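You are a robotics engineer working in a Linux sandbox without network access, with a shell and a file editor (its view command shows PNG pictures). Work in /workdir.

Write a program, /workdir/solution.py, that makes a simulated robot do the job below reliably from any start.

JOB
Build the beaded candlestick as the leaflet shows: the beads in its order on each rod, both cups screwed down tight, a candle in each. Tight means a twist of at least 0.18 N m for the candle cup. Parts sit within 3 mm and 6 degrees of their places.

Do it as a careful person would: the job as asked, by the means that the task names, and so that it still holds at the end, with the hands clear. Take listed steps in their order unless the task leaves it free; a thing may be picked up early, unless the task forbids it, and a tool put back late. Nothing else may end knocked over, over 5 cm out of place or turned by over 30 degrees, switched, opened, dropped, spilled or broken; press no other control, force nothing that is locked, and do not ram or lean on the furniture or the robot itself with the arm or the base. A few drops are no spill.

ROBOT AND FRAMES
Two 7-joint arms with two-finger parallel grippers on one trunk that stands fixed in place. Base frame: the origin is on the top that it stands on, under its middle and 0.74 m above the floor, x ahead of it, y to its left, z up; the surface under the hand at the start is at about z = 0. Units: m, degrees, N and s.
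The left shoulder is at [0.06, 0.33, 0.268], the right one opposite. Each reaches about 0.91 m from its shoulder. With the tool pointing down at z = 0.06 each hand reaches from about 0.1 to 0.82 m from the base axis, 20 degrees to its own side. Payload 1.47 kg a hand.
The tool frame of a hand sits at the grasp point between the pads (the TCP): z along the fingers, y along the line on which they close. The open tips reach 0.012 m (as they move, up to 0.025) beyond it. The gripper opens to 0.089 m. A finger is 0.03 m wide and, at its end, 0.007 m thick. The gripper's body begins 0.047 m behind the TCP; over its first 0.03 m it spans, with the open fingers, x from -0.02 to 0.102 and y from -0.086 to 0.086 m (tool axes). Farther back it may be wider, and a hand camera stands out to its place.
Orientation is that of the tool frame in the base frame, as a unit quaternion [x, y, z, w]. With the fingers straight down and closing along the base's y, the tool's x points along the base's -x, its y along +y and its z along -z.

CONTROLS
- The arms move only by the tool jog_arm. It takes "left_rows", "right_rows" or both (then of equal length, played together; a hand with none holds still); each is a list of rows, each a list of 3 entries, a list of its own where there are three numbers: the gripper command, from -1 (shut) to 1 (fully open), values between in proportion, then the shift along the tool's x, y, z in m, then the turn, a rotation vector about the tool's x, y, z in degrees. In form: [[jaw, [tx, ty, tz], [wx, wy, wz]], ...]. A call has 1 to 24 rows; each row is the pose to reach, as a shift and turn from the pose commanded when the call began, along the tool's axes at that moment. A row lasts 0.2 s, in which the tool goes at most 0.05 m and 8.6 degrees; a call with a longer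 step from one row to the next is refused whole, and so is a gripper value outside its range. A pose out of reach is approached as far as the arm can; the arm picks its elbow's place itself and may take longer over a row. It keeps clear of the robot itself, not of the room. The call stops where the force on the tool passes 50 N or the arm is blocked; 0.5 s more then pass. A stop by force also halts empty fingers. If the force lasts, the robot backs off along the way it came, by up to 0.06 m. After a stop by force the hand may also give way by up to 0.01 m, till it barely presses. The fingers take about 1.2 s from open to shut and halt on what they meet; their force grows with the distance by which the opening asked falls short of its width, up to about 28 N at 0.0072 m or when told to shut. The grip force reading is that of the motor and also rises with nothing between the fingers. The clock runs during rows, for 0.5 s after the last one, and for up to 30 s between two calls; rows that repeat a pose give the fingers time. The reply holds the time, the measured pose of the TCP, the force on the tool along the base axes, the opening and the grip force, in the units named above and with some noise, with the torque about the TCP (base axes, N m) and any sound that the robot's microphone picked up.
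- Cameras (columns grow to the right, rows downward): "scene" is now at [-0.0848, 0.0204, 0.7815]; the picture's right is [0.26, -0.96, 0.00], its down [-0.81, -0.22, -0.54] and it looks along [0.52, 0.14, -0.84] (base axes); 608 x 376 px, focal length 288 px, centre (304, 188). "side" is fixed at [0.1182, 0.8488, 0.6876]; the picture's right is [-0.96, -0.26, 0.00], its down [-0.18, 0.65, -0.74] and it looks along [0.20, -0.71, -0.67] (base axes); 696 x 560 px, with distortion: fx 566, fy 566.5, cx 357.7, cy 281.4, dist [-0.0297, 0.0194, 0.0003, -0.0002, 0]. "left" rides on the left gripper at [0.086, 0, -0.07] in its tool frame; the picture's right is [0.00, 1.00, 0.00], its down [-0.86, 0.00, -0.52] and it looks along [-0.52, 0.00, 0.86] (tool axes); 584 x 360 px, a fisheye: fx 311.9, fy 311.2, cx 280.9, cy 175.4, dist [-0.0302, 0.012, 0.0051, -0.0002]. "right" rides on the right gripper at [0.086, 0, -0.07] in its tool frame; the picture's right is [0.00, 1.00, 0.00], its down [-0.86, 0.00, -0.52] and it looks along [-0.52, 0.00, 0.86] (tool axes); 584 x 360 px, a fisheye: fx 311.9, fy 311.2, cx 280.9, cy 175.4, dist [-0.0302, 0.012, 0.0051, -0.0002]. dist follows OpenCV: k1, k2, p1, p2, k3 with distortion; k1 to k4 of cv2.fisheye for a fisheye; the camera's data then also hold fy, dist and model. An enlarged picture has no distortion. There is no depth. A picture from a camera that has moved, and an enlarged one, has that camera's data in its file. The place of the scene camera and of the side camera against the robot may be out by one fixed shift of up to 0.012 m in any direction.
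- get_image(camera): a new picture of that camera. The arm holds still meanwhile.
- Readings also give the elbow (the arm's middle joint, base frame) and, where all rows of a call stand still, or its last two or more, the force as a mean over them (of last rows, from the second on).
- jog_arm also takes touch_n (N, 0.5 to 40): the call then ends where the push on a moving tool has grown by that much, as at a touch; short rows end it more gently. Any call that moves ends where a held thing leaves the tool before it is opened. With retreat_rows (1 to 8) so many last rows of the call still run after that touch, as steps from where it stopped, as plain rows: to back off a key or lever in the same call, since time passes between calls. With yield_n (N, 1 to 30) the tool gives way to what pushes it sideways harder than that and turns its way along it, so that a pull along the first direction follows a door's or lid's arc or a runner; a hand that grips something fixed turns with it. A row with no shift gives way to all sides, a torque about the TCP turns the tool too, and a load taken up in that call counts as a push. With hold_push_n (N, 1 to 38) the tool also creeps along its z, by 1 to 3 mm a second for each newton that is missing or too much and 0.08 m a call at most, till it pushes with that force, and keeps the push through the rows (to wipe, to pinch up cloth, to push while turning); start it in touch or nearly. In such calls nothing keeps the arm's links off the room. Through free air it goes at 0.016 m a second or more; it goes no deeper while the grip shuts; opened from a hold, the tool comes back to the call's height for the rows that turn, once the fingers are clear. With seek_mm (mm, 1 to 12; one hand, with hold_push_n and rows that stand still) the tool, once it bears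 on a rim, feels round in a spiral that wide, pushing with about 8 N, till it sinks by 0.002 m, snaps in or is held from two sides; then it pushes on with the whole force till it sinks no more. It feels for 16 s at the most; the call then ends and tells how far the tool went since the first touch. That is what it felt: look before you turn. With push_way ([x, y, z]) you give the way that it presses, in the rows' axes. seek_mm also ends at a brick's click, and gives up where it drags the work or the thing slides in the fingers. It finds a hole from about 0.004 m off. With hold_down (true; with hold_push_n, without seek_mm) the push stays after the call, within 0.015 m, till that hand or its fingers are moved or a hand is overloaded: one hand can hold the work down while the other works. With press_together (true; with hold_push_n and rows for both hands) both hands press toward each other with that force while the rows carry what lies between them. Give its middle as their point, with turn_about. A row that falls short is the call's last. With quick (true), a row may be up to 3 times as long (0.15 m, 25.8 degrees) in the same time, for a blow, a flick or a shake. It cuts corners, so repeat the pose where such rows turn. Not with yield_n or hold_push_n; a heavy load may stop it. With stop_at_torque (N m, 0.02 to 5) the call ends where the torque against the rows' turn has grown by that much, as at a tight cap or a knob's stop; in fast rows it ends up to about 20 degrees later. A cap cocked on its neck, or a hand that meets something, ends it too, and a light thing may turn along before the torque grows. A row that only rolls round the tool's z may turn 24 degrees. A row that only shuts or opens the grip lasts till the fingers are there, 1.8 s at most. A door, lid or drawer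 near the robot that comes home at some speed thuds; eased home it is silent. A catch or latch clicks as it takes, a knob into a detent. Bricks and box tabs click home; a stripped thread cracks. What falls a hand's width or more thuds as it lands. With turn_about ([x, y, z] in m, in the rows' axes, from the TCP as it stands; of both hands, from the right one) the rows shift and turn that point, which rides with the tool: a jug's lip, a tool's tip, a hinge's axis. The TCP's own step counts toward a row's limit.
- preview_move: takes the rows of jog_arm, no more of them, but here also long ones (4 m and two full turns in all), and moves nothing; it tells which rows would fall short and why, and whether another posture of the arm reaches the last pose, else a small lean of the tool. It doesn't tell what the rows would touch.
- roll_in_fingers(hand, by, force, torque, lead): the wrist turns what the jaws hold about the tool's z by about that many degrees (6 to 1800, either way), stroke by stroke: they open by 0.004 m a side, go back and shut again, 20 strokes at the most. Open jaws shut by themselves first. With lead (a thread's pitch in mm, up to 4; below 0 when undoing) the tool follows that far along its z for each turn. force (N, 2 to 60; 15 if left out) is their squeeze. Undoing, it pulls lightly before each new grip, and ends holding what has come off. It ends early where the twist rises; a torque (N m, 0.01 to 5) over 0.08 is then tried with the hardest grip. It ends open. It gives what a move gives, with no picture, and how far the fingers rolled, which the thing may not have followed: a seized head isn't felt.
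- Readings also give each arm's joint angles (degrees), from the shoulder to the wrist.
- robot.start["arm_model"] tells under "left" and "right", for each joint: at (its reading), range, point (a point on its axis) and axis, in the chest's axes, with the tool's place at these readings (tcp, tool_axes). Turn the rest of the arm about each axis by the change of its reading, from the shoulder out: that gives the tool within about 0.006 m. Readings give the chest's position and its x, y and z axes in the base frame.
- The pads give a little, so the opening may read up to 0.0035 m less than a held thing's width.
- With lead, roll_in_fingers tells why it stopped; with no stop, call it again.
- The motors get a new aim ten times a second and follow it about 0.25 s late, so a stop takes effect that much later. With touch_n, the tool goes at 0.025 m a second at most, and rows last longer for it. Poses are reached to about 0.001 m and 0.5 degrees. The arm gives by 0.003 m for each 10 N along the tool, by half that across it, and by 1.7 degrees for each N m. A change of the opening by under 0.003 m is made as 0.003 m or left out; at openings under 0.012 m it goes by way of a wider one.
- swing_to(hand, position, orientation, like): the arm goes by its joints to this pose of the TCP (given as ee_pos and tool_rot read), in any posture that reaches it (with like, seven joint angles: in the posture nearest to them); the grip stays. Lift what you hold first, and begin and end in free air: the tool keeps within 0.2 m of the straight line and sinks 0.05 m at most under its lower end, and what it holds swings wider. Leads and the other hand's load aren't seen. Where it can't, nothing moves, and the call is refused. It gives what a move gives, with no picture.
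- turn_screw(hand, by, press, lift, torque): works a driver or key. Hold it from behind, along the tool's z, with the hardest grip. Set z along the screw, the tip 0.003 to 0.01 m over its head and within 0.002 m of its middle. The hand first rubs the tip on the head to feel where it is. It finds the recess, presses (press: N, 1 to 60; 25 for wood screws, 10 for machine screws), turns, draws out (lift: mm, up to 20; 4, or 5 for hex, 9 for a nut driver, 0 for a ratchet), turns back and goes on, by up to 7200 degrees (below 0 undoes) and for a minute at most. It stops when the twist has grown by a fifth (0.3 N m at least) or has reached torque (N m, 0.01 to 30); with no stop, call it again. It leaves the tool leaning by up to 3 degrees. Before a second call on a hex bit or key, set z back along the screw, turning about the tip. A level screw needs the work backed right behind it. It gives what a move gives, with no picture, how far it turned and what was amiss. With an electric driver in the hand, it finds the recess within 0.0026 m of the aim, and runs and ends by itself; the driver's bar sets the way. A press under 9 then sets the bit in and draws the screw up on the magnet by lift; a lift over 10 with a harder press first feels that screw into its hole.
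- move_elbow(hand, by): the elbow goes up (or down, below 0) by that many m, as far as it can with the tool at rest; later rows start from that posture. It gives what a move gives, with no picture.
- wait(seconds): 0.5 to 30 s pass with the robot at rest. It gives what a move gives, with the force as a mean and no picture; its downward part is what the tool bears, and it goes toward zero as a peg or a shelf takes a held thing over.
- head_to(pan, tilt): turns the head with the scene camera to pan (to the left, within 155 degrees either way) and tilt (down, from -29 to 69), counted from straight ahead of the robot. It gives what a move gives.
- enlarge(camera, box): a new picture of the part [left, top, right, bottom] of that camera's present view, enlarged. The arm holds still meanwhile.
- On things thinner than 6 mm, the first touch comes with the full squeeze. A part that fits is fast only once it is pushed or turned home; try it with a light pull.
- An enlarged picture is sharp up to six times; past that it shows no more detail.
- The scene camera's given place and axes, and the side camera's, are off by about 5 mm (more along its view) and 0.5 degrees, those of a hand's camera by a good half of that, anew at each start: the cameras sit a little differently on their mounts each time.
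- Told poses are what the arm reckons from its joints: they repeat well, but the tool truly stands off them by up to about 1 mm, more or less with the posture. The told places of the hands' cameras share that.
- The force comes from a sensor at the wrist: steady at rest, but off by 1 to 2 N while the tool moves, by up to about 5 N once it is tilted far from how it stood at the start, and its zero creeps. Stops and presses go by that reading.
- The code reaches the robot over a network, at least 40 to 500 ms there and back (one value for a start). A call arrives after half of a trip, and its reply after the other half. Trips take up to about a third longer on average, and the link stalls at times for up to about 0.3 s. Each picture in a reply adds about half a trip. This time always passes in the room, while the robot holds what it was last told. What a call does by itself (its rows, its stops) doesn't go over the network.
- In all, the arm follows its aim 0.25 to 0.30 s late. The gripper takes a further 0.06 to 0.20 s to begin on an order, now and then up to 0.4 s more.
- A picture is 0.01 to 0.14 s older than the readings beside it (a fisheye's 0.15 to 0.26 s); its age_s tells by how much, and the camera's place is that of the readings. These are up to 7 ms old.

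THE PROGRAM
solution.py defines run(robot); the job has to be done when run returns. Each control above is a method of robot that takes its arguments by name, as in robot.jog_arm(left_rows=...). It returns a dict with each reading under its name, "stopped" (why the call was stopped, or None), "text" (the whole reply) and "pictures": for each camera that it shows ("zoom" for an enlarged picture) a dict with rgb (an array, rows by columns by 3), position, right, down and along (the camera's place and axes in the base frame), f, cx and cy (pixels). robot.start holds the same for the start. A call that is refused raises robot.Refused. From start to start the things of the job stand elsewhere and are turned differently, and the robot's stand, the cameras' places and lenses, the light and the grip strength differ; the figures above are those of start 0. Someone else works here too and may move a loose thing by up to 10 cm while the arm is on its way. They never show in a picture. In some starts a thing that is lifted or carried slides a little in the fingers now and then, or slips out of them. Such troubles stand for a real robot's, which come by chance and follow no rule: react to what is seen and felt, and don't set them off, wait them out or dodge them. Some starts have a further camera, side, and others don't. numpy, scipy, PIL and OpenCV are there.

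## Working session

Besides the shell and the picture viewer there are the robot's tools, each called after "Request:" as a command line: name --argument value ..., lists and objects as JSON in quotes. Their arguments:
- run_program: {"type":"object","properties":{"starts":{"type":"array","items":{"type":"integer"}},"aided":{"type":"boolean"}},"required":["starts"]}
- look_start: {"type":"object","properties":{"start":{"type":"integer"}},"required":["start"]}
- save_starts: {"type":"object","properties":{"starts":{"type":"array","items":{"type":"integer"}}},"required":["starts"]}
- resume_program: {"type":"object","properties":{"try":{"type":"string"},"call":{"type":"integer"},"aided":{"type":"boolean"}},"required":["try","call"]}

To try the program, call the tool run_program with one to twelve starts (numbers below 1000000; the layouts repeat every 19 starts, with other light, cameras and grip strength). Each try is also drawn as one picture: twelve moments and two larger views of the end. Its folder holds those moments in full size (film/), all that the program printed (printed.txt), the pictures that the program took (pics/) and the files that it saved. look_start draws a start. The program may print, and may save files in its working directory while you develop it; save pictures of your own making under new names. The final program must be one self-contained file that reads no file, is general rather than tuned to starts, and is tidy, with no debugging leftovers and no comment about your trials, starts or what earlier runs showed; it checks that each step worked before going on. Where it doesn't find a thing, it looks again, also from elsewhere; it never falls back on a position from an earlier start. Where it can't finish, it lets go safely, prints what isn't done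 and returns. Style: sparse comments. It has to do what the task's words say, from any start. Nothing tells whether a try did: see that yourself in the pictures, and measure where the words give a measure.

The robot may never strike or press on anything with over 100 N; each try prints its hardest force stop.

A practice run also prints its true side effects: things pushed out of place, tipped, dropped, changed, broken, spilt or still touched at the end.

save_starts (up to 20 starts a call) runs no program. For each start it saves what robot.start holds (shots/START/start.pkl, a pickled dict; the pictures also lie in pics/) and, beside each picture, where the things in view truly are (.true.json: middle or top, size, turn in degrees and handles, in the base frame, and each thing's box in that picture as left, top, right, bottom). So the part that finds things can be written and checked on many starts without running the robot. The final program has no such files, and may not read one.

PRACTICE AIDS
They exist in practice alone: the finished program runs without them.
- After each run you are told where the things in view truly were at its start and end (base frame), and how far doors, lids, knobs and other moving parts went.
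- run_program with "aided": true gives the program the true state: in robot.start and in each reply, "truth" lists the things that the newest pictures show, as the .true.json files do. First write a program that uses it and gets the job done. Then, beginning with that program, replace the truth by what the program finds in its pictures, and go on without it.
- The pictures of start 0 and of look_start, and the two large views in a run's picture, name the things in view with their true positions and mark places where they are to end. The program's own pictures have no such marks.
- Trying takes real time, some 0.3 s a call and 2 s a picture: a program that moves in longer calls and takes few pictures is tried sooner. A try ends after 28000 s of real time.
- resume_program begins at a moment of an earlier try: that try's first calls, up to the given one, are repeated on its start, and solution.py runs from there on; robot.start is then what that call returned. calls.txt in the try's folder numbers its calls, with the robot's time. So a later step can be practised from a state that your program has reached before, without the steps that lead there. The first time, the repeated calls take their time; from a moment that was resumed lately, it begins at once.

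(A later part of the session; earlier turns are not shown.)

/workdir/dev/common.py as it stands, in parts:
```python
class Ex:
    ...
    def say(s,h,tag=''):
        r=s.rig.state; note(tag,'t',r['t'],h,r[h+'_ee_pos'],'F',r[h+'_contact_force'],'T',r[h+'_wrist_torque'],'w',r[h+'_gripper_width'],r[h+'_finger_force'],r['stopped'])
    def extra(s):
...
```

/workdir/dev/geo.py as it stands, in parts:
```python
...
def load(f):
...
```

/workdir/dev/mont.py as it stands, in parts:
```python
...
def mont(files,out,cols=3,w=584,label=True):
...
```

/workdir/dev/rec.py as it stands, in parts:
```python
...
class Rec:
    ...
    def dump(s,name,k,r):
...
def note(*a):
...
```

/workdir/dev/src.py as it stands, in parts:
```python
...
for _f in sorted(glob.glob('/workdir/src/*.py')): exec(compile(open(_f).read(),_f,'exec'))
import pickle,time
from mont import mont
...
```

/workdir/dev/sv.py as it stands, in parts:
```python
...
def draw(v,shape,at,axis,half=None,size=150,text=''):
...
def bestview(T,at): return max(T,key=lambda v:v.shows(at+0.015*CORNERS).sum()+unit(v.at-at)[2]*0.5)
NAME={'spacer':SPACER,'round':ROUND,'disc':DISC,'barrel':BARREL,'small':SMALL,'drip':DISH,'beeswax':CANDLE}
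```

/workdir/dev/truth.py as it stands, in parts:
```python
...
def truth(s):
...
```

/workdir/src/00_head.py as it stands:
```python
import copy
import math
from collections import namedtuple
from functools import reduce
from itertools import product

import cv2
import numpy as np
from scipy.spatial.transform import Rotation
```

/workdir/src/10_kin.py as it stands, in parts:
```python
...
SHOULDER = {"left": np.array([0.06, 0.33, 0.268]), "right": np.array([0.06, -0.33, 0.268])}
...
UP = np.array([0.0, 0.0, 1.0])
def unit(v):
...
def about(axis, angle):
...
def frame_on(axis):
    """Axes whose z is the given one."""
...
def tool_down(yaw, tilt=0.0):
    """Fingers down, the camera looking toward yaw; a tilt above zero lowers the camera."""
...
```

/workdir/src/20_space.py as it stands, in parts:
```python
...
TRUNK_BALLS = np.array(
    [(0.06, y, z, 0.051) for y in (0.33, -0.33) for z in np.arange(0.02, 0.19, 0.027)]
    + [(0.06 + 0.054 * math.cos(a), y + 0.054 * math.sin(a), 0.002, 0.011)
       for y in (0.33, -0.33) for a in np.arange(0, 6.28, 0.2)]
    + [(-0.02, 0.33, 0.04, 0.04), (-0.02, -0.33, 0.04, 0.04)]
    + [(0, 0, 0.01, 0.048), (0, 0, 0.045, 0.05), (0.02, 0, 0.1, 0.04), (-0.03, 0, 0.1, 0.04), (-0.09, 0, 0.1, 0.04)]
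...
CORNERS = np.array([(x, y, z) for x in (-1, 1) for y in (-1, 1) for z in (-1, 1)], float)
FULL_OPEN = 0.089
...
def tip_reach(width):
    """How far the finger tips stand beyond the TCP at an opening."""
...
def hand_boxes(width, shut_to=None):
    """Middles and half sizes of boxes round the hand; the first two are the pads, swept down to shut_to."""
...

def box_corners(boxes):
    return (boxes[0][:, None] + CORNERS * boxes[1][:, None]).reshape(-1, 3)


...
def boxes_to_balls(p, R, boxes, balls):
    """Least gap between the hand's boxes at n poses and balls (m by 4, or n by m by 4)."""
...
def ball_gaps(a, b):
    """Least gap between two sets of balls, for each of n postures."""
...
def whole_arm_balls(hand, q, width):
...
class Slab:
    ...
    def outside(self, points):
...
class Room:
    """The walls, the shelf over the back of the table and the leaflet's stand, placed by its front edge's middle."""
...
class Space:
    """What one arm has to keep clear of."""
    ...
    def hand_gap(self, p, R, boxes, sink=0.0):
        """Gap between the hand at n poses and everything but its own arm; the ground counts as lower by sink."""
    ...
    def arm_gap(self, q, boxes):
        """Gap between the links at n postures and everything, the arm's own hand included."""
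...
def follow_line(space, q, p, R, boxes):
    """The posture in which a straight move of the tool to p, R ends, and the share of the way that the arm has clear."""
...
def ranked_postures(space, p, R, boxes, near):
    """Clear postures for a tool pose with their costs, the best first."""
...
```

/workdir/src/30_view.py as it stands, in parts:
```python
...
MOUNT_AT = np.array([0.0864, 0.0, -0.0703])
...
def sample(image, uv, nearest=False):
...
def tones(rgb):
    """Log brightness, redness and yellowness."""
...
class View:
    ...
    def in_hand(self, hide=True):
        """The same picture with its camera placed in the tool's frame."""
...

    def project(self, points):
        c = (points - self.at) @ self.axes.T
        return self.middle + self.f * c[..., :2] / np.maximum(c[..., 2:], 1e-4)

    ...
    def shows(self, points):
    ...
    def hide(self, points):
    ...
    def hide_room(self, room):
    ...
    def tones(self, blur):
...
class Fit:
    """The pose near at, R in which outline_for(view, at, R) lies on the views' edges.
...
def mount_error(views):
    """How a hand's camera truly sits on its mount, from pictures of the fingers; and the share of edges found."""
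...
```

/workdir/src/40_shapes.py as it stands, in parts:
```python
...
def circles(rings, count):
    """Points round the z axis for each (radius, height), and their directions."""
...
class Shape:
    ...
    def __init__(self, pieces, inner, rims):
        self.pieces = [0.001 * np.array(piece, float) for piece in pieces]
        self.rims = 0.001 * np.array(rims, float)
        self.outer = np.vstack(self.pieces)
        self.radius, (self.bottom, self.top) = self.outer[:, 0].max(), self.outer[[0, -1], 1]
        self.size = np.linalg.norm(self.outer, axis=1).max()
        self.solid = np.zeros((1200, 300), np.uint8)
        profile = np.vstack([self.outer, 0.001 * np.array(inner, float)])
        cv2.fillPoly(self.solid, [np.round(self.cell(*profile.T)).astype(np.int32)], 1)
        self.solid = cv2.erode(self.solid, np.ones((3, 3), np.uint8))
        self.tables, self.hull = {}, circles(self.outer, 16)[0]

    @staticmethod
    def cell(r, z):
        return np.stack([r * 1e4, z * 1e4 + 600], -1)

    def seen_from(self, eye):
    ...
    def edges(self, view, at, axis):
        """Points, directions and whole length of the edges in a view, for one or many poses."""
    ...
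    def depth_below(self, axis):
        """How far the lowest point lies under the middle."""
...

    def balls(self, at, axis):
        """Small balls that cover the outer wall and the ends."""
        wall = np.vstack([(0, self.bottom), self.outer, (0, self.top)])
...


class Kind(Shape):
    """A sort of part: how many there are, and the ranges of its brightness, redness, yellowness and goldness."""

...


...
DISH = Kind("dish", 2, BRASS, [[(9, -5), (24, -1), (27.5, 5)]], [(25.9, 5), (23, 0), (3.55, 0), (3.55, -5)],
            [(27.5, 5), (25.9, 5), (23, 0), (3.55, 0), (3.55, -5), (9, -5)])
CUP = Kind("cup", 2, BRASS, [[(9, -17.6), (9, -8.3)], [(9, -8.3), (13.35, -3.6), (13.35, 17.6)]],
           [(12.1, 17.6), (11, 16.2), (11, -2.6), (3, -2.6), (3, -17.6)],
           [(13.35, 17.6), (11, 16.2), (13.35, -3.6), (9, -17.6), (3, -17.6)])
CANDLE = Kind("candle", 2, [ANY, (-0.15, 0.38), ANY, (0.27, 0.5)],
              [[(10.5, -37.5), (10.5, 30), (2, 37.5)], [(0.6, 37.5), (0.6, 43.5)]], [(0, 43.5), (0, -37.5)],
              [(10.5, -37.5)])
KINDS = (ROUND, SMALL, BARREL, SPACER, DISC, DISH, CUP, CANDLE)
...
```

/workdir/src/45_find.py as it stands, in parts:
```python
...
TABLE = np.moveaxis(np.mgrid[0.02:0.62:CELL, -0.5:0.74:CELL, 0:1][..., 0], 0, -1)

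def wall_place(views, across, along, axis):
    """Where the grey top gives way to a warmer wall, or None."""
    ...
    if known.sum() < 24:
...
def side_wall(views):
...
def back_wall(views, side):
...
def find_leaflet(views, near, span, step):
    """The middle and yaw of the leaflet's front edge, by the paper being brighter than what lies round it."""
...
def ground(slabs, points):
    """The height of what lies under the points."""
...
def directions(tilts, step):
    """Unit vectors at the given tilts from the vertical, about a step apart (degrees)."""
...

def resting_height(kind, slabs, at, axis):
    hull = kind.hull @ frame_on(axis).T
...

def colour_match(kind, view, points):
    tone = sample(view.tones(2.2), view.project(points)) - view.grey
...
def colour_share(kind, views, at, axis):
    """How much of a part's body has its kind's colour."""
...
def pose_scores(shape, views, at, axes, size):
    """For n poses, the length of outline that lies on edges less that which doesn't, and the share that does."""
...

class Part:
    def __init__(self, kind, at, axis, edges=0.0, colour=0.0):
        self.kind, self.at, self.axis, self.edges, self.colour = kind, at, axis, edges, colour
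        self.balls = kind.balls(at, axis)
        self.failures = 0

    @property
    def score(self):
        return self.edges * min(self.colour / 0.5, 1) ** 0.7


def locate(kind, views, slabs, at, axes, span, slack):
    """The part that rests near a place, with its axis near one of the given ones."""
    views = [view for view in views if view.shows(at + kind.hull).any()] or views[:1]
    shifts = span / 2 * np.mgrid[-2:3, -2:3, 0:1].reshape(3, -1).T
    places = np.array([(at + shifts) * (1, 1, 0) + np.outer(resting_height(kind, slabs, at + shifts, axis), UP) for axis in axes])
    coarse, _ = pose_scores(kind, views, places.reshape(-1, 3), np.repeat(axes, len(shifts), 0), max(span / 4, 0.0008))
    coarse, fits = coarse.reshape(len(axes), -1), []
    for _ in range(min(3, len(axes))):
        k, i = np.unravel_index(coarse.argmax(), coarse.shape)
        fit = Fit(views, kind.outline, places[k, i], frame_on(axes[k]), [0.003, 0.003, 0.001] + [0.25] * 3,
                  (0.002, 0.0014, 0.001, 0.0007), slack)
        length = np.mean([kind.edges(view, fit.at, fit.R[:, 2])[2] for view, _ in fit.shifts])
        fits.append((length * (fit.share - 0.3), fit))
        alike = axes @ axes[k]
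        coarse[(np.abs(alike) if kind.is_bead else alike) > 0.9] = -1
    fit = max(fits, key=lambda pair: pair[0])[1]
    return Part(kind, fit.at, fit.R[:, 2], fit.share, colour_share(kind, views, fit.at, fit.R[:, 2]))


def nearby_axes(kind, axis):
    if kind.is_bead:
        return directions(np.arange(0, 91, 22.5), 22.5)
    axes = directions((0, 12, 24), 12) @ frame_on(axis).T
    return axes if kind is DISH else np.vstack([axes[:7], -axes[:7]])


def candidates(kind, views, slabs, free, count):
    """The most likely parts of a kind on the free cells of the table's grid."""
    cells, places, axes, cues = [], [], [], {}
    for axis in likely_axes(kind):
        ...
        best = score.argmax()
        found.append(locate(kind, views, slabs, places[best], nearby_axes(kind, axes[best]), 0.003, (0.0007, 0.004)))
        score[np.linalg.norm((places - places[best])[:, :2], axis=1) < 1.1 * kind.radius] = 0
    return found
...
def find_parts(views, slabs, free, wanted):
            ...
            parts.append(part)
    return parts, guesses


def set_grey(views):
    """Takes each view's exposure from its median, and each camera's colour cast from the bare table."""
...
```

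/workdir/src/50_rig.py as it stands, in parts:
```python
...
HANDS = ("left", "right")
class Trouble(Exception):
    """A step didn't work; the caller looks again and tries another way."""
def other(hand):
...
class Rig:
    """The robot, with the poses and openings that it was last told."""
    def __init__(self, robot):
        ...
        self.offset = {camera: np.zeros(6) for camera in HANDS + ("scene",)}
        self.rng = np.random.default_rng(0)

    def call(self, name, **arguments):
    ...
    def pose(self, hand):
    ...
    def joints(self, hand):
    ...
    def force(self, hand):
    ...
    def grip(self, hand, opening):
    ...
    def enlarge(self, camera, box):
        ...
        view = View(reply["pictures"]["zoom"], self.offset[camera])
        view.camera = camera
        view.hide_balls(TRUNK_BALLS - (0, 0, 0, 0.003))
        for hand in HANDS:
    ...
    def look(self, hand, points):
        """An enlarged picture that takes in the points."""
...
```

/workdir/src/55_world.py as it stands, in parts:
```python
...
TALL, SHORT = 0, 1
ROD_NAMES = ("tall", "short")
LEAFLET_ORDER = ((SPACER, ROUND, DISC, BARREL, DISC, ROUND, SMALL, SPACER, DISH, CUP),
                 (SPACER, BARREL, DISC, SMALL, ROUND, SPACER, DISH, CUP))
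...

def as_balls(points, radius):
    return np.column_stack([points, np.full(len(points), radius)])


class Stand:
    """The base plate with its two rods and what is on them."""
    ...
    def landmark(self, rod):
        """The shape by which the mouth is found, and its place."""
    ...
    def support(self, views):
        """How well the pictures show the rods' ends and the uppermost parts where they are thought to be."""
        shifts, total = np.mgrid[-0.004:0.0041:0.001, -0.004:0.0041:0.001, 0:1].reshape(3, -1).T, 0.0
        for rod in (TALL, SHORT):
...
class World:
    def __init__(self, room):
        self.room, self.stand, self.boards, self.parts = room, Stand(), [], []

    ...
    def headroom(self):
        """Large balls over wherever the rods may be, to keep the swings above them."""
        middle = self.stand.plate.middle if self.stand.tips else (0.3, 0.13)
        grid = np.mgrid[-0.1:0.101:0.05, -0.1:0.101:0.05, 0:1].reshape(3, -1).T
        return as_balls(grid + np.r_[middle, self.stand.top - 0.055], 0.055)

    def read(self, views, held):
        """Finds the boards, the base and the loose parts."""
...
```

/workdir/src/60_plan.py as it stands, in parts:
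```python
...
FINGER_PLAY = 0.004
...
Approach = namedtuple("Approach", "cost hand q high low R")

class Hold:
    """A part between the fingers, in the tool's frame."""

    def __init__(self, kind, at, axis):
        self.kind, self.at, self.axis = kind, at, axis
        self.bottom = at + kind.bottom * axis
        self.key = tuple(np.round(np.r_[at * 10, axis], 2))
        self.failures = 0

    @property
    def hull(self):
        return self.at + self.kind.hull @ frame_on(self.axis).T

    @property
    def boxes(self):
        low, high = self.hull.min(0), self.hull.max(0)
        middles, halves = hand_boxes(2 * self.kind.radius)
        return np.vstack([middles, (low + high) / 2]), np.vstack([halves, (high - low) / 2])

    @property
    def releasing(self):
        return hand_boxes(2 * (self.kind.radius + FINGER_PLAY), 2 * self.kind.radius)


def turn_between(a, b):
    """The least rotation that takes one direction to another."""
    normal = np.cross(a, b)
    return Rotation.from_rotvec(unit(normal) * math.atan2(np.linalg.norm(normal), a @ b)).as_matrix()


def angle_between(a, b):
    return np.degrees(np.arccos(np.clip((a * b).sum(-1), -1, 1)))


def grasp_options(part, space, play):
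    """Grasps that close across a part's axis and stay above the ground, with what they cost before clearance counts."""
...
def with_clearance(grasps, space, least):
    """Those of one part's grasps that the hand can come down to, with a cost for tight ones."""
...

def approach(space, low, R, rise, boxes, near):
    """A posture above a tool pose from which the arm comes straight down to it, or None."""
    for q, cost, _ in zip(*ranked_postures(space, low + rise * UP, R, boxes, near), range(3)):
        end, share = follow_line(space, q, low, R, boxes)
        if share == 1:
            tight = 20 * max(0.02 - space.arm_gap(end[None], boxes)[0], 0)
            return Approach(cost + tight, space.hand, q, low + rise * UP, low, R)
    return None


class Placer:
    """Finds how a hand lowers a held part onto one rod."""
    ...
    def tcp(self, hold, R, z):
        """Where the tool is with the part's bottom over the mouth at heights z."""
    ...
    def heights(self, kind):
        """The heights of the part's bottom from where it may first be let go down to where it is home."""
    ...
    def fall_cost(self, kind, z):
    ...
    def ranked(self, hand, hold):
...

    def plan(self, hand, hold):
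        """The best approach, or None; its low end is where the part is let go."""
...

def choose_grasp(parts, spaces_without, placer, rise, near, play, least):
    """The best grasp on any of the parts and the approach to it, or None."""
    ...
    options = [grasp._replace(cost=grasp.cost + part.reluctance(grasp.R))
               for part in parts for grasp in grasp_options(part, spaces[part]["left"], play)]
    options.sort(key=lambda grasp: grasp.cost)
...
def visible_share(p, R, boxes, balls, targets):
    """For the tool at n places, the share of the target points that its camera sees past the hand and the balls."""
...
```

```bash
cd /workdir && python3 - <<'E'
s=open('src/45_find.py').read()
old=s[s.index('def resting_height'):s.index('def colour_match')]
new='''def all_axes(kind):
    if kind.is_bead:
        axes = directions(np.arange(0, 91, 18), 20)
        return axes[(axes[:, 2] > 0.1) | (axes[:, 1] > -0.01)]
    if kind is DISH:
        return directions((0, 10, 20, 30, 160, 180), 11)
    return directions((0, 20, 65, 78, 90, 102, 115, 180), 14) if kind is CUP else directions((0, 8, 80, 90, 100), 8)


def resting_height(kind, slabs, at, axis):
    skin = kind.skin @ frame_on(axis).T
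    skin = skin[skin[:, 2] < skin[:, 2].min() + 0.014]
    return (ground(slabs, at[..., None, :] + skin[::len(skin) // 60 + 1]) - skin[::len(skin) // 60 + 1, 2]).max(-1)


'''
s=s.replace(old,new)
old=s[s.index('class Part:'):s.index('def candidates')]
new='''class Part:
    def __init__(self, kind, at, axis, edges=0.0, colour=0.0):
        self.kind, self.at, self.axis, self.edges, self.colour = kind, at, axis, edges, colour
        self.balls = as_balls(at + kind.skin @ frame_on(axis).T, 0.0005)
        self.failed = []

    @property
    def score(self):
        return self.edges * min(self.colour / 0.5, 1) ** 0.7

    def reluctance(self, R):
        """What a grasp costs for being like those that failed."""
        return sum(0.4 + 1.5 * (np.trace(R.T @ before) > 2.7) for before in self.failed)


def locate(kind, views, slabs, at, axes, span, near=False):
    """The part that rests near a place, with its axis near one of the given ones."""
    views = [view for view in views if view.shows(at + kind.hull).any()] or views[:1]
    step, slack, height_error = (0.0013, (0.0003, 0.001), 0.0012) if near else (0.0018, (0.0007, 0.004), 0.001)
    shifts = grid(span, step)
    places = np.array([(at + shifts) * (1, 1, 0) + np.outer(resting_height(kind, slabs, at + shifts, axis), UP) for axis in axes])
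    coarse, _ = pose_scores(kind, views, places.reshape(-1, 3), np.repeat(axes, len(shifts), 0), step / 2)
    coarse, fits = coarse.reshape(len(axes), -1), []
    for _ in range(min(5 if near else 3, len(axes))):
        k, i = np.unravel_index(coarse.argmax(), coarse.shape)
        fit = Fit(views, kind.outline, places[k, i], frame_on(axes[k]), [0.003, 0.003, height_error] + [0.2] * 3,
                  (0.002, 0.0014, 0.001, 0.0007, 0.0005)[:4 + near], slack)
        length = np.mean([kind.edges(view, fit.at, fit.R[:, 2])[2] for view, _ in fit.shifts])
        fits.append((length * (fit.share - 0.25), fit))
        alike = axes @ axes[k]
        coarse[(np.abs(alike) if kind.is_bead else alike) > (0.97 if kind is DISH else 0.9)] = -1
    fit = max(fits, key=lambda pair: pair[0])[1]
    axis = fit.R[:, 2]
    if abs(axis[2]) > math.cos(math.radians(9 if kind.is_bead else 3)):
        axis = UP * (1 if kind.is_bead else np.sign(axis[2]))
    return Part(kind, fit.at, axis, fit.share, colour_share(kind, views, fit.at, axis))


def nearby_axes(kind, axis):
    if kind.is_bead or kind is CUP:
        return all_axes(kind)
    axes = directions((0, 12, 24), 12) @ frame_on(axis).T
    return axes if kind is DISH else np.vstack([axes[:7], -axes[:7]])


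'''
s=s.replace(old,new)
s=s.replace("nearby_axes(kind, axes[best]), 0.003, (0.0007, 0.004)))","nearby_axes(kind, axes[best]),\n                            0.004 if kind.is_bead else 0.0075))")
s=s.replace("    return parts, guesses\n","    return parts\n")
s=s.replace("def wall_place(",'''def grid(span, step):
    """Level shifts up to a span."""
    count = int(span / step)
    return step * np.mgrid[-count:count + 1, -count:count + 1, 0:1].reshape(3, -1).T


def wall_place(''',1)
old=s[s.index('def set_grey'):]
new='''def table_tone(views):
    """The bare table's brightness and colour cast in one camera's pictures."""
    points = TABLE[20:180:4, ::4]
    tone = np.vstack([sample(view.tones(1.5), view.project(points))[view.shows(points)] for view in views])
    tone = tone[tone[:, 0] <= max(5.45, np.median(tone[:, 0]))]
    return np.median(tone[tone[:, 2] <= np.median(tone[:, 2])], 0)


def locate_held(hold, views):
    """Where a held part truly sits in the fingers, and the share of its outline found."""
    kind, views = hold.kind, [view.in_hand() for view in views]
    sight = unit(hold.at - MOUNT_AT)
    frame = np.stack([np.cross((0, 1, 0), sight), (0, 1, 0), sight], 1)
    across, along, turn = np.mgrid[-0.012:0.0121:0.0006, -0.008:0.0081:0.004, -48:49:6].reshape(3, -1)
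    places = hold.at * (1, 0, 1) + np.outer(across, frame[:, 0]) + np.outer(along, sight)
    axes = about(1, np.radians(turn)) @ hold.axis
    support = pose_scores(kind, views, places, axes, 0.0005)[1]
    best = (support - 3 * np.abs(across) - 4 * np.abs(along) - 0.001 * np.abs(turn)).argmax()
    slid = abs(across[best]) > 0.0025 or abs(along[best]) > 0 or abs(turn[best]) > 6
    fit = Fit(views, kind.outline, places[best], frame_on(axes[best]), (0.002, 0.0007, 0.003 if slid else 0.0006, 0.06, 0.08, 0.06),
              (0.0012, 0.0008, 0.0005, 0.0004, 0.0003), frame=frame)
    return fit.at, fit.R[:, 2], fit.share


def locate_upright(shape, views, at, span):
    """The fit of an upright shape near a place."""
    shifts = grid(span, 0.0006)
    support = pose_scores(shape, views, at + shifts, UP + 0 * shifts, 0.0004)[1] - 4 * np.linalg.norm(shifts, axis=1)
    return Fit(views, shape.outline, at + shifts[support.argmax()], np.eye(3), (0.002, 0.002, 0.0008, 0.01, 0.01, 0.01),
               (0.0009, 0.0006, 0.0004, 0.0003), (0.0001, 0.0005))
'''
s=s.replace(old,new)
open('src/45_find.py','w').write(s)

s=open('src/40_shapes.py').read()
old=s[s.index('    def balls(self, at, axis)'):s.index('class Kind')]
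s=s.replace(old,'\n')
s=s.replace('''        self.tables, self.hull = {}, circles(self.outer, 16)[0]
''','''        self.tables, self.hull = {}, circles(self.outer, 16)[0]
        wall = np.vstack([(0, self.bottom), self.outer, (0, self.top)])
        run = np.r_[0, np.cumsum(np.linalg.norm(np.diff(wall, axis=0), axis=1))]
        rings = np.stack([np.interp(np.arange(0.002, run[-1], 0.004), run, v) for v in wall.T], 1)
        self.skin = np.vstack([circles(ring, int(ring[0] * 2 * np.pi / 0.005) + 1)[0] for ring in rings])
''')
open('src/40_shapes.py','w').write(s)

s=open('src/55_world.py').read()
s=s.replace('''def as_balls(points, radius):
    return np.column_stack([points, np.full(len(points), radius)])


''','')
s=s.replace("np.mgrid[-0.004:0.0041:0.001, -0.004:0.0041:0.001, 0:1].reshape(3, -1).T","grid(0.004, 0.001)")
s=s.replace('''        grid = np.mgrid[-0.1:0.101:0.05, -0.1:0.101:0.05, 0:1].reshape(3, -1).T
        return as_balls(grid + np''','''        return as_balls(grid(0.1, 0.05) + np''')
open('src/55_world.py','w').write(s)

s=open('src/20_space.py').read()
s=s.replace('''def box_corners(''','''def as_balls(points, radius):
    return np.column_stack([points, np.full(len(points), radius)])


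def box_corners(''',1)
open('src/20_space.py','w').write(s)

s=open('src/30_view.py').read()
s=s.replace('''    def project(self, points):''','''    def without(self, local):
        """The same picture with the hull of some points of the tool's frame hidden."""
        view = copy.copy(self)
        view.open = self.open.copy()
        view.hide(self.tool_at + local @ self.tool_axes.T)
        return view

    def project(self, points):''',1)
open('src/30_view.py','w').write(s)

s=open('src/50_rig.py').read()
s=s.replace('''        self.rng = np.random.default_rng(0)
''','''        self.grey, self.rng = {}, np.random.default_rng(0)
''').replace('''        view.camera = camera
''','''        view.camera, view.grey = camera, self.grey.get(camera, view.grey)
''')
open('src/50_rig.py','w').write(s)
E
cat > src/70_job.py <<'E'


# ---------------------------------------------------------------- the job

STATIONS = {"left": (0.62, 0.52, 0.42, 0.32, 0.22, 0.12), "right": (0.02, -0.08, -0.18, -0.28, -0.36)}
TILES = ([85, 0, 290, 205], [272, 0, 477, 205])
TIGHT_TWIST, ASKED_TWIST = 0.22, 0.3


class Lost(Trouble):
    """Something isn't where it was last seen."""


class Job:
    def __init__(self, robot):
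        self.rig, self.world = Rig(robot), None
        self.held, self.rest, self.calibrated = dict.fromkeys(HANDS), {}, set()

    # getting about

    def space(self, hand, things=None, other_arm=None):
        return Space(hand, self.world.room, self.world.slabs, self.world.things() if things is None else things,
                     self.rig.balls(other(hand)) if other_arm is None else other_arm)

    def spaces(self, but=None):
        """Each arm's free space while the other one rests, and under None that of a hand alone."""
        things = self.world.things(but)
        spaces = {hand: self.space(hand, things, whole_arm_balls(other(hand), self.rest[other(hand)], FULL_OPEN))
                  for hand in HANDS}
        return {**spaces, None: self.space("left", things, np.zeros((0, 4)))}

    def boxes(self, hand):
        return self.held[hand].boxes if self.held[hand] else hand_boxes(self.rig.width(hand))

    def near(self):
        return {hand: self.rig.joints(hand) for hand in HANDS}

    def swing(self, hand, q):
        self.rig.swing(self.space(hand, np.vstack([self.world.things(), self.world.headroom()])), q, self.boxes(hand))

    def go(self, hand, poses):
        """Swings to the best of some (place, axes, cost)."""
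        space, boxes, options = self.space(hand), self.boxes(hand), []
        for p, R, extra in poses:
            if space.hand_gap(np.array([p]), R, boxes)[0] > 0.01:
                q, cost = ranked_postures(space, p, R, boxes, self.rig.joints(hand))
                options += list(zip(cost[:1] + extra, q))
        for _, q in sorted(options, key=lambda option: option[0])[:4]:
            with suppress(Trouble):
                self.swing(hand, q)
                return q
        raise Trouble(f"the {hand} hand finds no way")

    def park(self, hand):
        if hand in self.rest:
            if np.abs(self.rig.joints(hand) - self.rest[hand]).max() < 0.15:
                return
            with suppress(Trouble):
                return self.swing(hand, self.rest[hand])
        side = 1 if hand == "left" else -1
        self.rest[hand] = self.go(hand, [
            (np.array([x, side * y, z]), tool_down(side * yaw, tilt), -3 * (z + y))
            for x, y, z, yaw, tilt in product((0.2, 0.26), (0.3, 0.35, 0.42), (0.3, 0.42), (0, 60, -60), (0, 25))])

    def is_clear(self, space, waypoints, R):
        """Whether hand and arm get through straight moves from here."""
        hand, boxes = space.hand, self.boxes(space.hand)
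        q, (at, R0) = self.rig.joints(hand), self.rig.aim[hand]
        least = min(0.007, space.hand_gap(at[None], R0, boxes)[0] - 0.001)
        for p in waypoints:
            line = np.linspace(at, p, int(np.linalg.norm(p - at) / 0.008) + 2)[1:]
            if space.hand_gap(line, R, boxes).min() < least:
                return False
            at, (q, share) = p, follow_line(space, q, p, R, boxes)
            if share < 1:
                return False
        return True

    def way_to(self, space, p, R):
        """Waypoints to a place nearby, straight or over what is between; or None."""
        at = self.rig.aim[space.hand][0]
        arches = [[np.r_[at[:2], z], np.r_[p[:2], z], p] for z in max(at[2], p[2]) + np.array([0, 0.04, 0.1])]
        return next((way for way in [[p]] + arches if self.is_clear(space, way, R)), None)

    def feel_along(self, hand, way, R):
        for p in way:
            if self.rig.line(hand, p, R, touch_n=6):
                self.check_hold(hand)
                raise Lost(f"the {hand} hand met something")

    def travel(self, hand, p, R):
        way = self.way_to(self.space(hand), p, R)
        if way is None:
            raise Trouble("no clear line for the hand")
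        self.feel_along(hand, way, R)

    def rise(self, hand):
        """Lifts a hand straight up till it is above the rods, or as far as the arm goes."""
        (p, R), boxes = self.rig.aim[hand], self.boxes(hand)
        lift = self.world.stand.top + 0.02 - p[2] - (box_corners(boxes) @ R[2]).min()
        if lift > 0.005:
            share = follow_line(self.space(hand), self.rig.joints(hand), p + lift * UP, R, boxes)[1]
            if share and self.rig.line(hand, p + share * lift * UP, touch_n=12):
                self.check_hold(hand)
                raise Lost(f"the {hand} hand caught on something")

    def check_hold(self, hand):
        hold = self.held[hand]
        if hold and self.rig.width(hand) < 0.6 * min(2 * hold.kind.radius, hold.kind.height):
            self.held[hand] = None
            raise Lost(f"the {hold.kind.name} slipped out of the fingers")

    # looking

    def peek(self, hand, bases, R, targets, before=()):
        """Moves to where the targets show, near one of the bases and away from earlier views, and takes a picture."""
        ring = np.vstack([(0, 0, 0), circles([(r, 0) for r in (0.02, 0.033, 0.046, 0.06, 0.075)], 12)[0]])
        places, hold, space = (np.array(bases)[:, None] + ring).reshape(-1, 3), self.held[hand], self.space(hand)
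        balls = hold.balls if hold else ()
        cost = 8 * np.linalg.norm(places - bases[0], axis=1) - 4 * visible_share(places, R, self.boxes(hand), balls, targets)
        for view in before:
            middle = targets.mean(0)
            cost += 0.08 * np.maximum(20 - angle_between(unit(places + R @ MOUNT_AT - middle), unit(view.at - middle)), 0)
        cost[space.hand_gap(places, R, self.boxes(hand)) < 0.007] = np.inf
        for i in np.argsort(cost)[:min(30, np.isfinite(cost).sum())]:
            way = self.way_to(space, places[i], R)
            if way:
                self.feel_along(hand, way, R)
                self.check_hold(hand)
                p, R = self.rig.pose(hand)
                shown = targets.mean(0) + 0.01 * CORNERS + (targets - targets.mean(0))[:, None]
                return self.rig.look(hand, np.vstack([shown.reshape(-1, 3)] + ([p + hold.hull @ R.T] if hold else [])))
        raise Trouble("no place to look from")

    def read_room(self):
        views = []
        for pan, tilt in ((8, 60), (-10, 52), (25, 52)):
            self.rig.call("head_to", pan=pan, tilt=tilt)
            views.append(self.rig.enlarge("scene", [60, 40, 548, 342]))
            side = side_wall(views)
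            back = side and back_wall(views, side)
            if back:
                leaflet = find_leaflet(views, np.array([back - 0.235, side + 0.687, 0]), (0.07, 0.11), 0.004)
                return Room(side + 0.015, back, *leaflet)
        raise Trouble("the walls weren't found")

    def calibrate(self, hand):
        rig, views = self.rig, []
        for opening, sides in ((FULL_OPEN, (1, -1)), (0.03, (0,))):
            width = rig.grip(hand, opening)
            p, R = rig.pose(hand)
            for side in sides:
                middle = (0, side * (width / 2 + 0.003), tip_reach(width) - 0.016)
                views.append(rig.look(hand, p + (middle + CORNERS * (0.013, 0.022, 0.013)) @ R.T))
        offset, share = mount_error(views)
        if share > 0.3:
            rig.offset[hand] = offset
            self.calibrated.add(hand)

    def tiles(self, hand, sway):
        """Pictures of one hand's half of the table from above."""
        views = []
        for i, y in enumerate(STATIONS[hand]):
            camera = np.array([0.31 + 0.05 * (-1) ** (i + sway), y + 0.02 * math.sin(2 * sway), 0.38])
            with suppress(Trouble):
                self.go(hand, [(camera - R @ MOUNT_AT, R, abs(turn) * 0.03) for yaw, turn in product((90, -90), range(-30, 31, 15))
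                               for R in [tool_down(yaw + turn, -16)]])
                if hand not in self.calibrated:
                    self.calibrate(hand)
                if not self.held[hand] and self.rig.opening[hand] < FULL_OPEN:
                    self.rig.grip(hand, FULL_OPEN)
                views += [self.rig.enlarge(hand, box) for box in TILES]
        if not views:
            raise Trouble(f"the {hand} hand can't look at the table")
        self.rig.grey[hand] = table_tone(views)
        for view in views:
            view.grey = np.r_[np.median(tones(view.rgb[::8, ::8])[..., 0]), self.rig.grey[hand][1:]]
        return [view.without(1.15 * self.held[hand].hull) for view in views] if self.held[hand] else views

    def survey(self):
        world, room, views = self.world, self.world.room, []
        for hand in HANDS:
            self.park(other(hand))
            views += self.tiles(hand, world.surveys)
        self.park("right")
        if not world.surveys:
            wall = side_wall([view for view in views if view.camera == "right"])
            if wall and abs(wall - room.side_wall) < 0.05:
                room.side_wall = wall + 0.003
        room.leaflet, room.leaflet_yaw = find_leaflet(views, room.leaflet, (0.03, 0.03), 0.003)
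        for view in views:
            view.hide_room(room)
        world.read(views, [hold.kind for hold in self.held.values() if hold])
        world.surveys += 1

    # taking parts

    def choose(self, parts, rod):
        """The grasp and approach for one of the parts, fit for putting it on the rod unless that is None."""
        stand = self.world.stand
        placer = None if rod is None else Placer(stand, rod, self.spaces(), self.near())
        for rise, play, least in ((stand.top + 0.025, FINGER_PLAY, 0.001), (0.11, FINGER_PLAY, 0.001), (0.11, 0.0025, -0.0015)):
            best = choose_grasp(parts, self.spaces, placer, rise, self.near(), play, least)
            if best:
                return best
        return None

    def pick(self, grasp, down):
        rig, world, hand, part = self.rig, self.world, down.hand, grasp.part
        kind = part.kind
        self.park(other(hand))
        rig.grip(hand, grasp.opening)
        self.swing(hand, down.q)
        views, targets = [], part.at + kind.hull[::5] @ frame_on(part.axis).T
        for _ in range(2):
            views.append(self.peek(hand, grasp.p + np.outer((0.055, 0.085, 0.12, 0.17), UP), grasp.R, targets, views))
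        seen = locate(kind, views, world.slabs, part.at, all_axes(kind), 0.007, near=True)
        note("seen", kind.name, seen.at, seen.axis, "d", (seen.at - part.at) * 1000, "edges %.2f colour %.2f" % (seen.edges, seen.colour))
        if seen.score < 0.3:
            raise Lost(f"the {kind.name} isn't where it was")
        # A small shift is the survey's own error, which the neighbours share.
        shift = (seen.at - part.at) * (1, 1, 0) * (np.linalg.norm((seen.at - part.at)[:2]) < 0.004)
        shifted = Part(kind, seen.at - shift, seen.axis)
        shifted.failed, world.parts[world.parts.index(part)] = part.failed, shifted
        space = self.spaces(shifted)[None]
        alike = [option for option in grasp_options(shifted, space, grasp.opening / 2 - kind.radius)
                 if np.trace(option.R.T @ grasp.R) > 2.88 and option.hold.axis @ grasp.hold.axis > 0.999
                 and abs((option.hold.at - grasp.hold.at) @ grasp.hold.axis) < 0.008]
        alike = alike and with_clearance(alike, space, min(0.001, grasp.opening / 2 - kind.radius - 0.004))
        if not alike:
            raise Trouble(f"the {kind.name} lies otherwise than it seemed")
        grasp = min(alike, key=lambda option: option.cost + 60 * np.linalg.norm(option.hold.at - grasp.hold.at)
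                    + 3 - np.trace(option.R.T @ grasp.R))
        p, R = grasp.p + shift, grasp.R
        self.travel(hand, np.r_[p[:2], max(rig.aim[hand][0][2], p[2] + 0.05)], R)
        rig.line(hand, p, touch_n=5)
        note("down", (rig.pose(hand)[0] - p) * 1000, rig.force(hand), "hold", grasp.hold.at, grasp.hold.axis)
        if rig.pose(hand)[0][2] > p[2] + 0.002:
            raise Trouble(f"the fingers didn't get round the {kind.name}")
        width = rig.grip(hand, 0)
        note("grip", width, rig.force(hand))
        if abs(width - 2 * kind.radius) > 0.0025:
            rig.grip(hand, grasp.opening)
            raise Lost(f"the fingers missed the {kind.name}")
        p, R = rig.pose(hand)
        self.held[hand] = Hold(kind, (seen.at - p) @ R * (1, 0, 1), grasp.hold.axis)
        world.parts.remove(shifted)
        self.rise(hand)
        self.check_hold(hand)

    def set_down(self, hand):
        """Puts the held part on a free spot of the table, as near upright as the hand gets it."""
        rig, world, hold = self.rig, self.world, self.held[hand]
        space, spots = self.space(hand), TABLE[48:180:8, ::8].reshape(-1, 3)
        spots = spots[np.linalg.norm(spots - SHOULDER[hand] * (1, 1, 0), axis=1) < 0.55]
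        room = np.minimum.reduce([ball_gaps(as_balls(spots, 0)[:, None], np.vstack([space.things[::3], TRUNK_BALLS])),
                                  world.room.gap(spots)] + [slab.outside(spots) for slab in world.slabs])
        spots = spots[np.argsort(-np.minimum(room, 0.08) + 0.1 * np.abs(spots - (0.33, 0.1, 0)).sum(1))[:6]]
        turns = [tool_down(0, tilt) for tilt in range(-70, 31, 5)]
        ups = [(R @ hold.axis)[2] for R in turns]
        tilts = np.degrees(np.arccos(np.clip(np.abs(ups) if hold.kind.is_bead else ups, -1, 1)))
        unsteady = tilts if hold.kind is DISH else np.minimum(tilts, np.abs(tilts - 90) + 6)
        for k, spot, yaw in product(np.argsort(unsteady), spots, np.radians(np.arange(0, 360, 30))):
            R = about(2, yaw) @ turns[k]
            low = spot - R @ hold.at + hold.kind.depth_below(R @ hold.axis) * UP
            low[2] = max(low[2], -(box_corners(hold.releasing) @ R[2]).min())
            if space.hand_gap(low + np.outer((0.001, 0.05, 0.1, 0.2), UP), R, hold.releasing, 0.01).min() > 0.008:
                down = approach(space, low, R, world.stand.top + 0.025, hold.boxes, rig.joints(hand))
                if down:
                    self.swing(hand, down.q)
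                    rig.line(hand, low + 0.006 * UP, touch_n=4)
                    rig.line(hand, low, speed=0.01, touch_n=3)
                    self.let_go(hand)
                    return
        raise Trouble("no room to put the part down")

    def let_go(self, hand):
        self.rig.grip(hand, 2 * (self.held[hand].kind.radius + FINGER_PLAY))
        self.held[hand] = None
        self.rise(hand)

    def fetch(self, kind, rod):
        """Takes a part of a kind; or moves one, or what is in its way, to where it can be taken."""
        parts = [part for part in self.world.parts if part.kind is kind]
        if not parts:
            raise Lost(f"no {kind.name} is to be seen")
        best = self.choose(parts, rod)
        direct = bool(best)
        best = best or self.choose(parts, None)
        if not best:
            neighbours = sorted((part for part in self.world.parts if part not in parts),
                                key=lambda part: min(np.linalg.norm(part.at - wanted.at) for wanted in parts))
            best = next(filter(None, (self.choose([part], None) for part in neighbours[:3])), None)
        if not best:
            raise Lost(f"no {kind.name} can be gripped")
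        grasp, down = best
        note("grasp", kind.name, down.hand, "at", grasp.part.at, grasp.part.axis, "cost %.2f" % grasp.cost, "z", grasp.R[:, 2], direct)
        try:
            self.pick(grasp, down)
        except Trouble:
            grasp.part.failed.append(grasp.R)
            raise
        if not direct:
            self.set_down(down.hand)
            raise Lost(f"a {grasp.part.kind.name} was moved to get at it")

    # putting parts on

    def aim_at(self, hand, rod, onto):
        """Looks at the rod's mouth and at the held part; returns how far above its nominal height the mouth shows."""
        stand, hold = self.world.stand, self.held[hand]
        shape, at = stand.landmark(rod)
        targets = at + shape.hull[::3] + 0.003 * unit(shape.hull[::3] * (1, 1, 0))
        views, shown = [], []
        for low in (0, stand.top + 0.01 - stand.mouth(rod)[2]):
            views.append(self.peek(hand, onto.high - np.outer((low, low / 2, -0.02), UP), onto.R, targets, views))
            hold.at, hold.axis, share = locate_held(hold, views)
            shown = [view.without(hold.at + 1.05 * (hold.hull - hold.at)) for view in views]
            fit = locate_upright(shape, shown, at, 0.009)
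            note("aim", "hold", hold.at * 1000, hold.axis, "%.2f" % share, "mouth", fit.at, (fit.at - at) * 1000, "%.2f" % fit.share)
            if fit.share < 0.3:
                raise Lost("the rod isn't where it was")
        if share < 0.3:
            raise Trouble(f"the {hold.kind.name} doesn't show well in the fingers")
        stand.tips[rod][:2] = fit.at[:2]
        return fit.at[2] - at[2]

    def put_on(self, hand, rod):
        rig, stand, hold = self.rig, self.world.stand, self.held[hand]
        kind = hold.kind
        self.park(other(hand))
        onto = Placer(stand, rod, self.spaces(), self.near()).plan(hand, hold)
        if not onto:
            hold.failures += 9
            raise Trouble(f"the {kind.name} can't go on as it is held")
        self.swing(hand, onto.q)
        higher = self.aim_at(hand, rod, onto)
        if angle_between(onto.R @ hold.axis, UP) > 15:
            raise Trouble(f"the {kind.name} has turned in the fingers")
        R, placer = turn_between(onto.R @ hold.axis, UP) @ onto.R, Placer(stand, rod, self.spaces(), self.near())
        mouth, trim = placer.mouth + higher * UP, higher * UP
        self.travel(hand, placer.tcp(hold, R, mouth[2] + 0.012), R)
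        lowest = placer.lowest(hand, hold, rig.joints(hand), R, mouth[2] + 0.012)
        if lowest is None:
            raise Trouble(f"the {kind.name} can't be lowered as it is held")

        def lower(z, **options):
            stop = rig.line(hand, placer.tcp(hold, R, z) + trim, R, **options)
            self.check_hold(hand)
            p, turned = rig.pose(hand)
            return stop, mouth - (p + turned @ hold.bottom)

        stop, off = lower(placer.mouth[2] + 0.003, speed=0.03, touch_n=4)
        trim[:2] += off[:2]
        lower(placer.mouth[2] + 0.003)
        free = rig.force(hand)
        for _ in range(3):
            stop, off = lower(max(placer.mouth[2] - 0.008, lowest), speed=0.008, touch_n=3.5)
            push = rig.force(hand) - free
            note("enter", stop, off * 1000, push)
            entered = off[2] > 0.0012 if kind is CUP else off[2] > 0.0045
            if entered:
                break
            trim[:2] += np.clip(0.0004 * push[:2], -0.0008, 0.0008)
            lower(placer.mouth[2] - off[2] + 0.002)
        else:
            raise Trouble(f"the {kind.name} didn't go on")
        for _ in range(3 if kind is not CUP else 0):
            stop, off = lower(lowest, touch_n=6)
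            note("lower", stop, off * 1000, rig.force(hand) - free, "fall %.3f" % (mouth[2] - off[2] - placer.seat))
            if not stop or mouth[2] - off[2] < lowest + 0.005:
                break
        stand.stacks[rod].append(kind)
        self.let_go(hand)
        self.confirm(hand, rod)

    def confirm(self, hand, rod):
        """Sees that the newest part sits on its rod; in doubt, looks for it on the table."""
        stand, views = self.world.stand, []
        part, (p, R) = stand.parts(rod)[-1], self.rig.aim[hand]
        kind = part.kind
        for _ in range(2):
            with suppress(Trouble):
                views.append(self.peek(hand, p + np.outer((0, 0.03), UP), R, part.at + kind.hull[::5], views))
                fit = locate_upright(kind, views, part.at, 0.005)
                colour = colour_share(kind, views, fit.at, UP)
                note("confirm", (fit.at - part.at) * 1000, "%.2f %.2f" % (fit.share, colour))
                if fit.share > 0.25 and colour > 0.3:
                    return
        stand.stacks[rod].pop()
        self.survey()
        loose = sorted((part for part in self.world.parts if part.kind is kind), key=lambda part: part.score)
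        missing = kind.count - (stand.stacks[TALL] + stand.stacks[SHORT]).count(kind)
        if len(loose) == missing and loose[0].score > 0.42:
            raise Trouble(f"the {kind.name} didn't stay on")
        stand.stacks[rod].append(kind)
        if len(loose) == missing:
            self.world.parts.remove(loose[0])

    def recover(self, trouble, attempt):
        note("TROUBLE", trouble)
        print("trouble:", trouble)
        lost = isinstance(trouble, Lost) or attempt % 3 == 2
        for hand in HANDS:
            try:
                self.rise(hand)
                self.check_hold(hand)
            except Lost:
                lost = True
        for hand, hold in self.held.items():
            if hold:
                hold.failures += 1
                if hold.failures > 3:
                    self.set_down(hand)
                    lost = True
        if lost:
            self.survey()

    def persist(self, step):
        """Runs a step till it works, looking again after each trouble."""
        for attempt in range(10):
            try:
                return step()
            except Trouble as trouble:
                reason = trouble
            with suppress(Trouble):
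                self.recover(reason, attempt)
        raise reason

    def add(self, rod):
        """Brings the next part of the leaflet onto a rod."""
        stack = self.world.stand.stacks[rod]
        kind, count = (LEAFLET_ORDER[rod] + (CANDLE,))[len(stack)], len(stack)

        def step():
            for hand, hold in self.held.items():
                if hold and hold.kind is not kind:
                    self.set_down(hand)
                    raise Lost("a part was put down")
            if len(stack) == count:
                if not any(self.held.values()):
                    self.fetch(kind, rod)
                self.put_on(next(hand for hand in HANDS if self.held[hand]), rod)
            if kind is CUP:
                self.tighten(rod)

        self.persist(step)

    # screwing the cups down

    def plan_screwing(self, rod):
        """The approaches of the hand that turns the cup and of the one that holds the base down."""
        stand, shut = self.world.stand, hand_boxes(0)
        cup, plate, rise = stand.parts(rod)[-1], stand.plate, stand.top + 0.025
        low, boxes = cup.at + 0.024 * UP, hand_boxes(2 * CUP.radius + 0.012)
        sweep = as_balls(low + circles([(0.085, 0.076), (0.04, 0.06), (0.04, 0.12)], 16)[0], 0.035)
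        things, corners, presses = self.world.things(), box_corners(shut)[:16], []
        for (x, y), yaw, tilt, roll in product(product((0, 0.02 if rod == SHORT else -0.02), (0.024, -0.024)),
                                               range(0, 360, 30), (38, 50), range(0, 360, 90)):
            R = tool_down(yaw, tilt) @ about(2, math.radians(roll))
            tips = corners @ R.T
            p = plate.world((x, y), plate.top) - tips[tips[:, 2] < tips[:, 2].min() + 0.002].mean(0)
            presses.append((p, R))
        space = self.space("left", np.vstack([things, sweep]), np.zeros((0, 4)))
        p, R = (np.array(column) for column in zip(*presses))
        gap = np.min([space.hand_gap(p + 0.012 * UP - back * R[:, :, 2], R, shut, 0.01) for back in (0, 0.03, 0.07, 0.12)], 0)
        presses = [presses[i] for i in np.argsort(-gap)[:(gap > 0.008).sum()]]
        best, best_cost = None, np.inf
        for hand, space in list(self.spaces().items())[:2]:
            overs = [approach(space, low, tool_down(yaw), 0.07, boxes, self.rig.joints(hand)) for yaw in range(0, 360, 30)]
            overs = [over._replace(cost=over.cost + 0.3 * abs(over.q[6])) for over in overs if over]
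            if not overs:
                continue
            over, helper = min(overs, key=lambda over: over.cost), other(hand)
            arm = whole_arm_balls(hand, over.q, 0.04) + (0, 0, 0, 0.015)
            space, found = self.space(helper, things, np.vstack([arm, arm - (0, 0, 0.07, 0), sweep])), 0
            for p, R in presses:
                high = p + 0.012 * UP - 0.16 * R[:, 2]
                if found < 12 and space.hand_gap(np.linspace(p + 0.012 * UP, high, 6), R, shut, 0.01).min() > 0.008:
                    press = approach(space, p, R, high - p, shut, self.rig.joints(helper))
                    found += bool(press)
                    if press and over.cost + press.cost < best_cost:
                        best, best_cost = (over, press), over.cost + press.cost
        if not best:
            raise Trouble("the hands can't both get at the candlestick")
        return best

    def twist(self, hand):
        """Turns the cup on with the hardest grip and returns the twist that it stood."""
        rig = self.rig
        rig.aim[hand] = rig.pose(hand)
        opening, (p, R) = rig.opening[hand], rig.aim[hand]
        if abs(rig.grip(hand, 0) - 2 * CUP.radius) > 0.003:
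            rig.grip(hand, opening)
            raise Lost("the cup isn't between the fingers")
        before = rig.state[hand + "_wrist_torque"][2]
        rig.call("jog_arm", **{hand + "_rows": [[-1, [0, 0, 0], [0, 0, 1.0 * k]] for k in range(1, 15)]}, stop_at_torque=ASKED_TWIST)
        twist = rig.state[hand + "_wrist_torque"][2] - before
        note("twist", twist, rig.state["stopped"])
        rig.grip(hand, opening)
        rig.aim[hand] = rig.pose(hand)
        return twist

    def tighten(self, rod):
        rig, stand = self.rig, self.world.stand
        over, press = self.plan_screwing(rod)
        hand, helper = over.hand, press.hand
        note("screw", hand, np.degrees(over.q), "press", press.low, press.R[:, 2], np.degrees(press.q))
        self.park(helper)
        rig.grip(hand, 2 * CUP.radius + 0.012)
        self.swing(hand, over.q)
        cup, views = stand.parts(rod)[-1], []
        for _ in range(2):
            views.append(self.peek(hand, over.low + np.outer((0.05, 0.08), UP), over.R, cup.at + CUP.hull[::5], views))
        fit = locate_upright(CUP, views, cup.at, 0.009)
        note("cup", (fit.at - cup.at) * 1000, "%.2f" % fit.share)
        if fit.share < 0.3:
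            raise Lost("the cup isn't where it was")
        stand.tips[rod][:2] = fit.at[:2]
        self.travel(hand, over.low + fit.at - cup.at + 0.05 * UP, over.R)
        rig.grip(helper, 0)
        self.swing(helper, press.q)
        try:
            self.feel_along(helper, [press.low + 0.012 * UP], press.R)
            if not rig.line(helper, press.low - 0.006 * UP, speed=0.01, touch_n=3):
                raise Lost("the base isn't under the finger")
            rig.call("jog_arm", **{helper + "_rows": [[-1, [0, 0, 0], [0, 0, 0]]] * 8},
                     hold_push_n=15, hold_down=True, push_way=(-press.R[2]).tolist())
            rig.aim[helper] = rig.pose(helper)
            note("pressing", rig.pose(helper)[0] - press.low, rig.force(helper))
            last = locate_upright(CUP, [rig.look(hand, fit.at + 1.3 * CUP.hull)], fit.at, 0.004)
            note("cup again", (last.at - fit.at) * 1000, "%.2f" % last.share)
            self.feel_along(hand, [over.low + (last.at if last.share > 0.3 else fit.at) - cup.at], over.R)
            for _ in range(8):
                reply = rig.call("roll_in_fingers", hand=hand, by=1080, lead=1, torque=ASKED_TWIST, force=15)
                rig.aim[hand], rig.opening[hand] = rig.pose(hand), rig.width(hand)
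                note("rolled", reply.get("fingers rolled"), reply["stopped"], rig.pose(hand)[0], rig.force(helper))
                if reply["stopped"] and self.twist(hand) > TIGHT_TWIST:
                    stand.tight[rod] = True
                    break
        finally:
            rig.line(hand, rig.aim[hand][0] + 0.04 * UP, touch_n=12)
            rig.line(helper, rig.aim[helper][0] + 0.012 * UP)
            rig.line(helper, press.high, press.R, touch_n=12)
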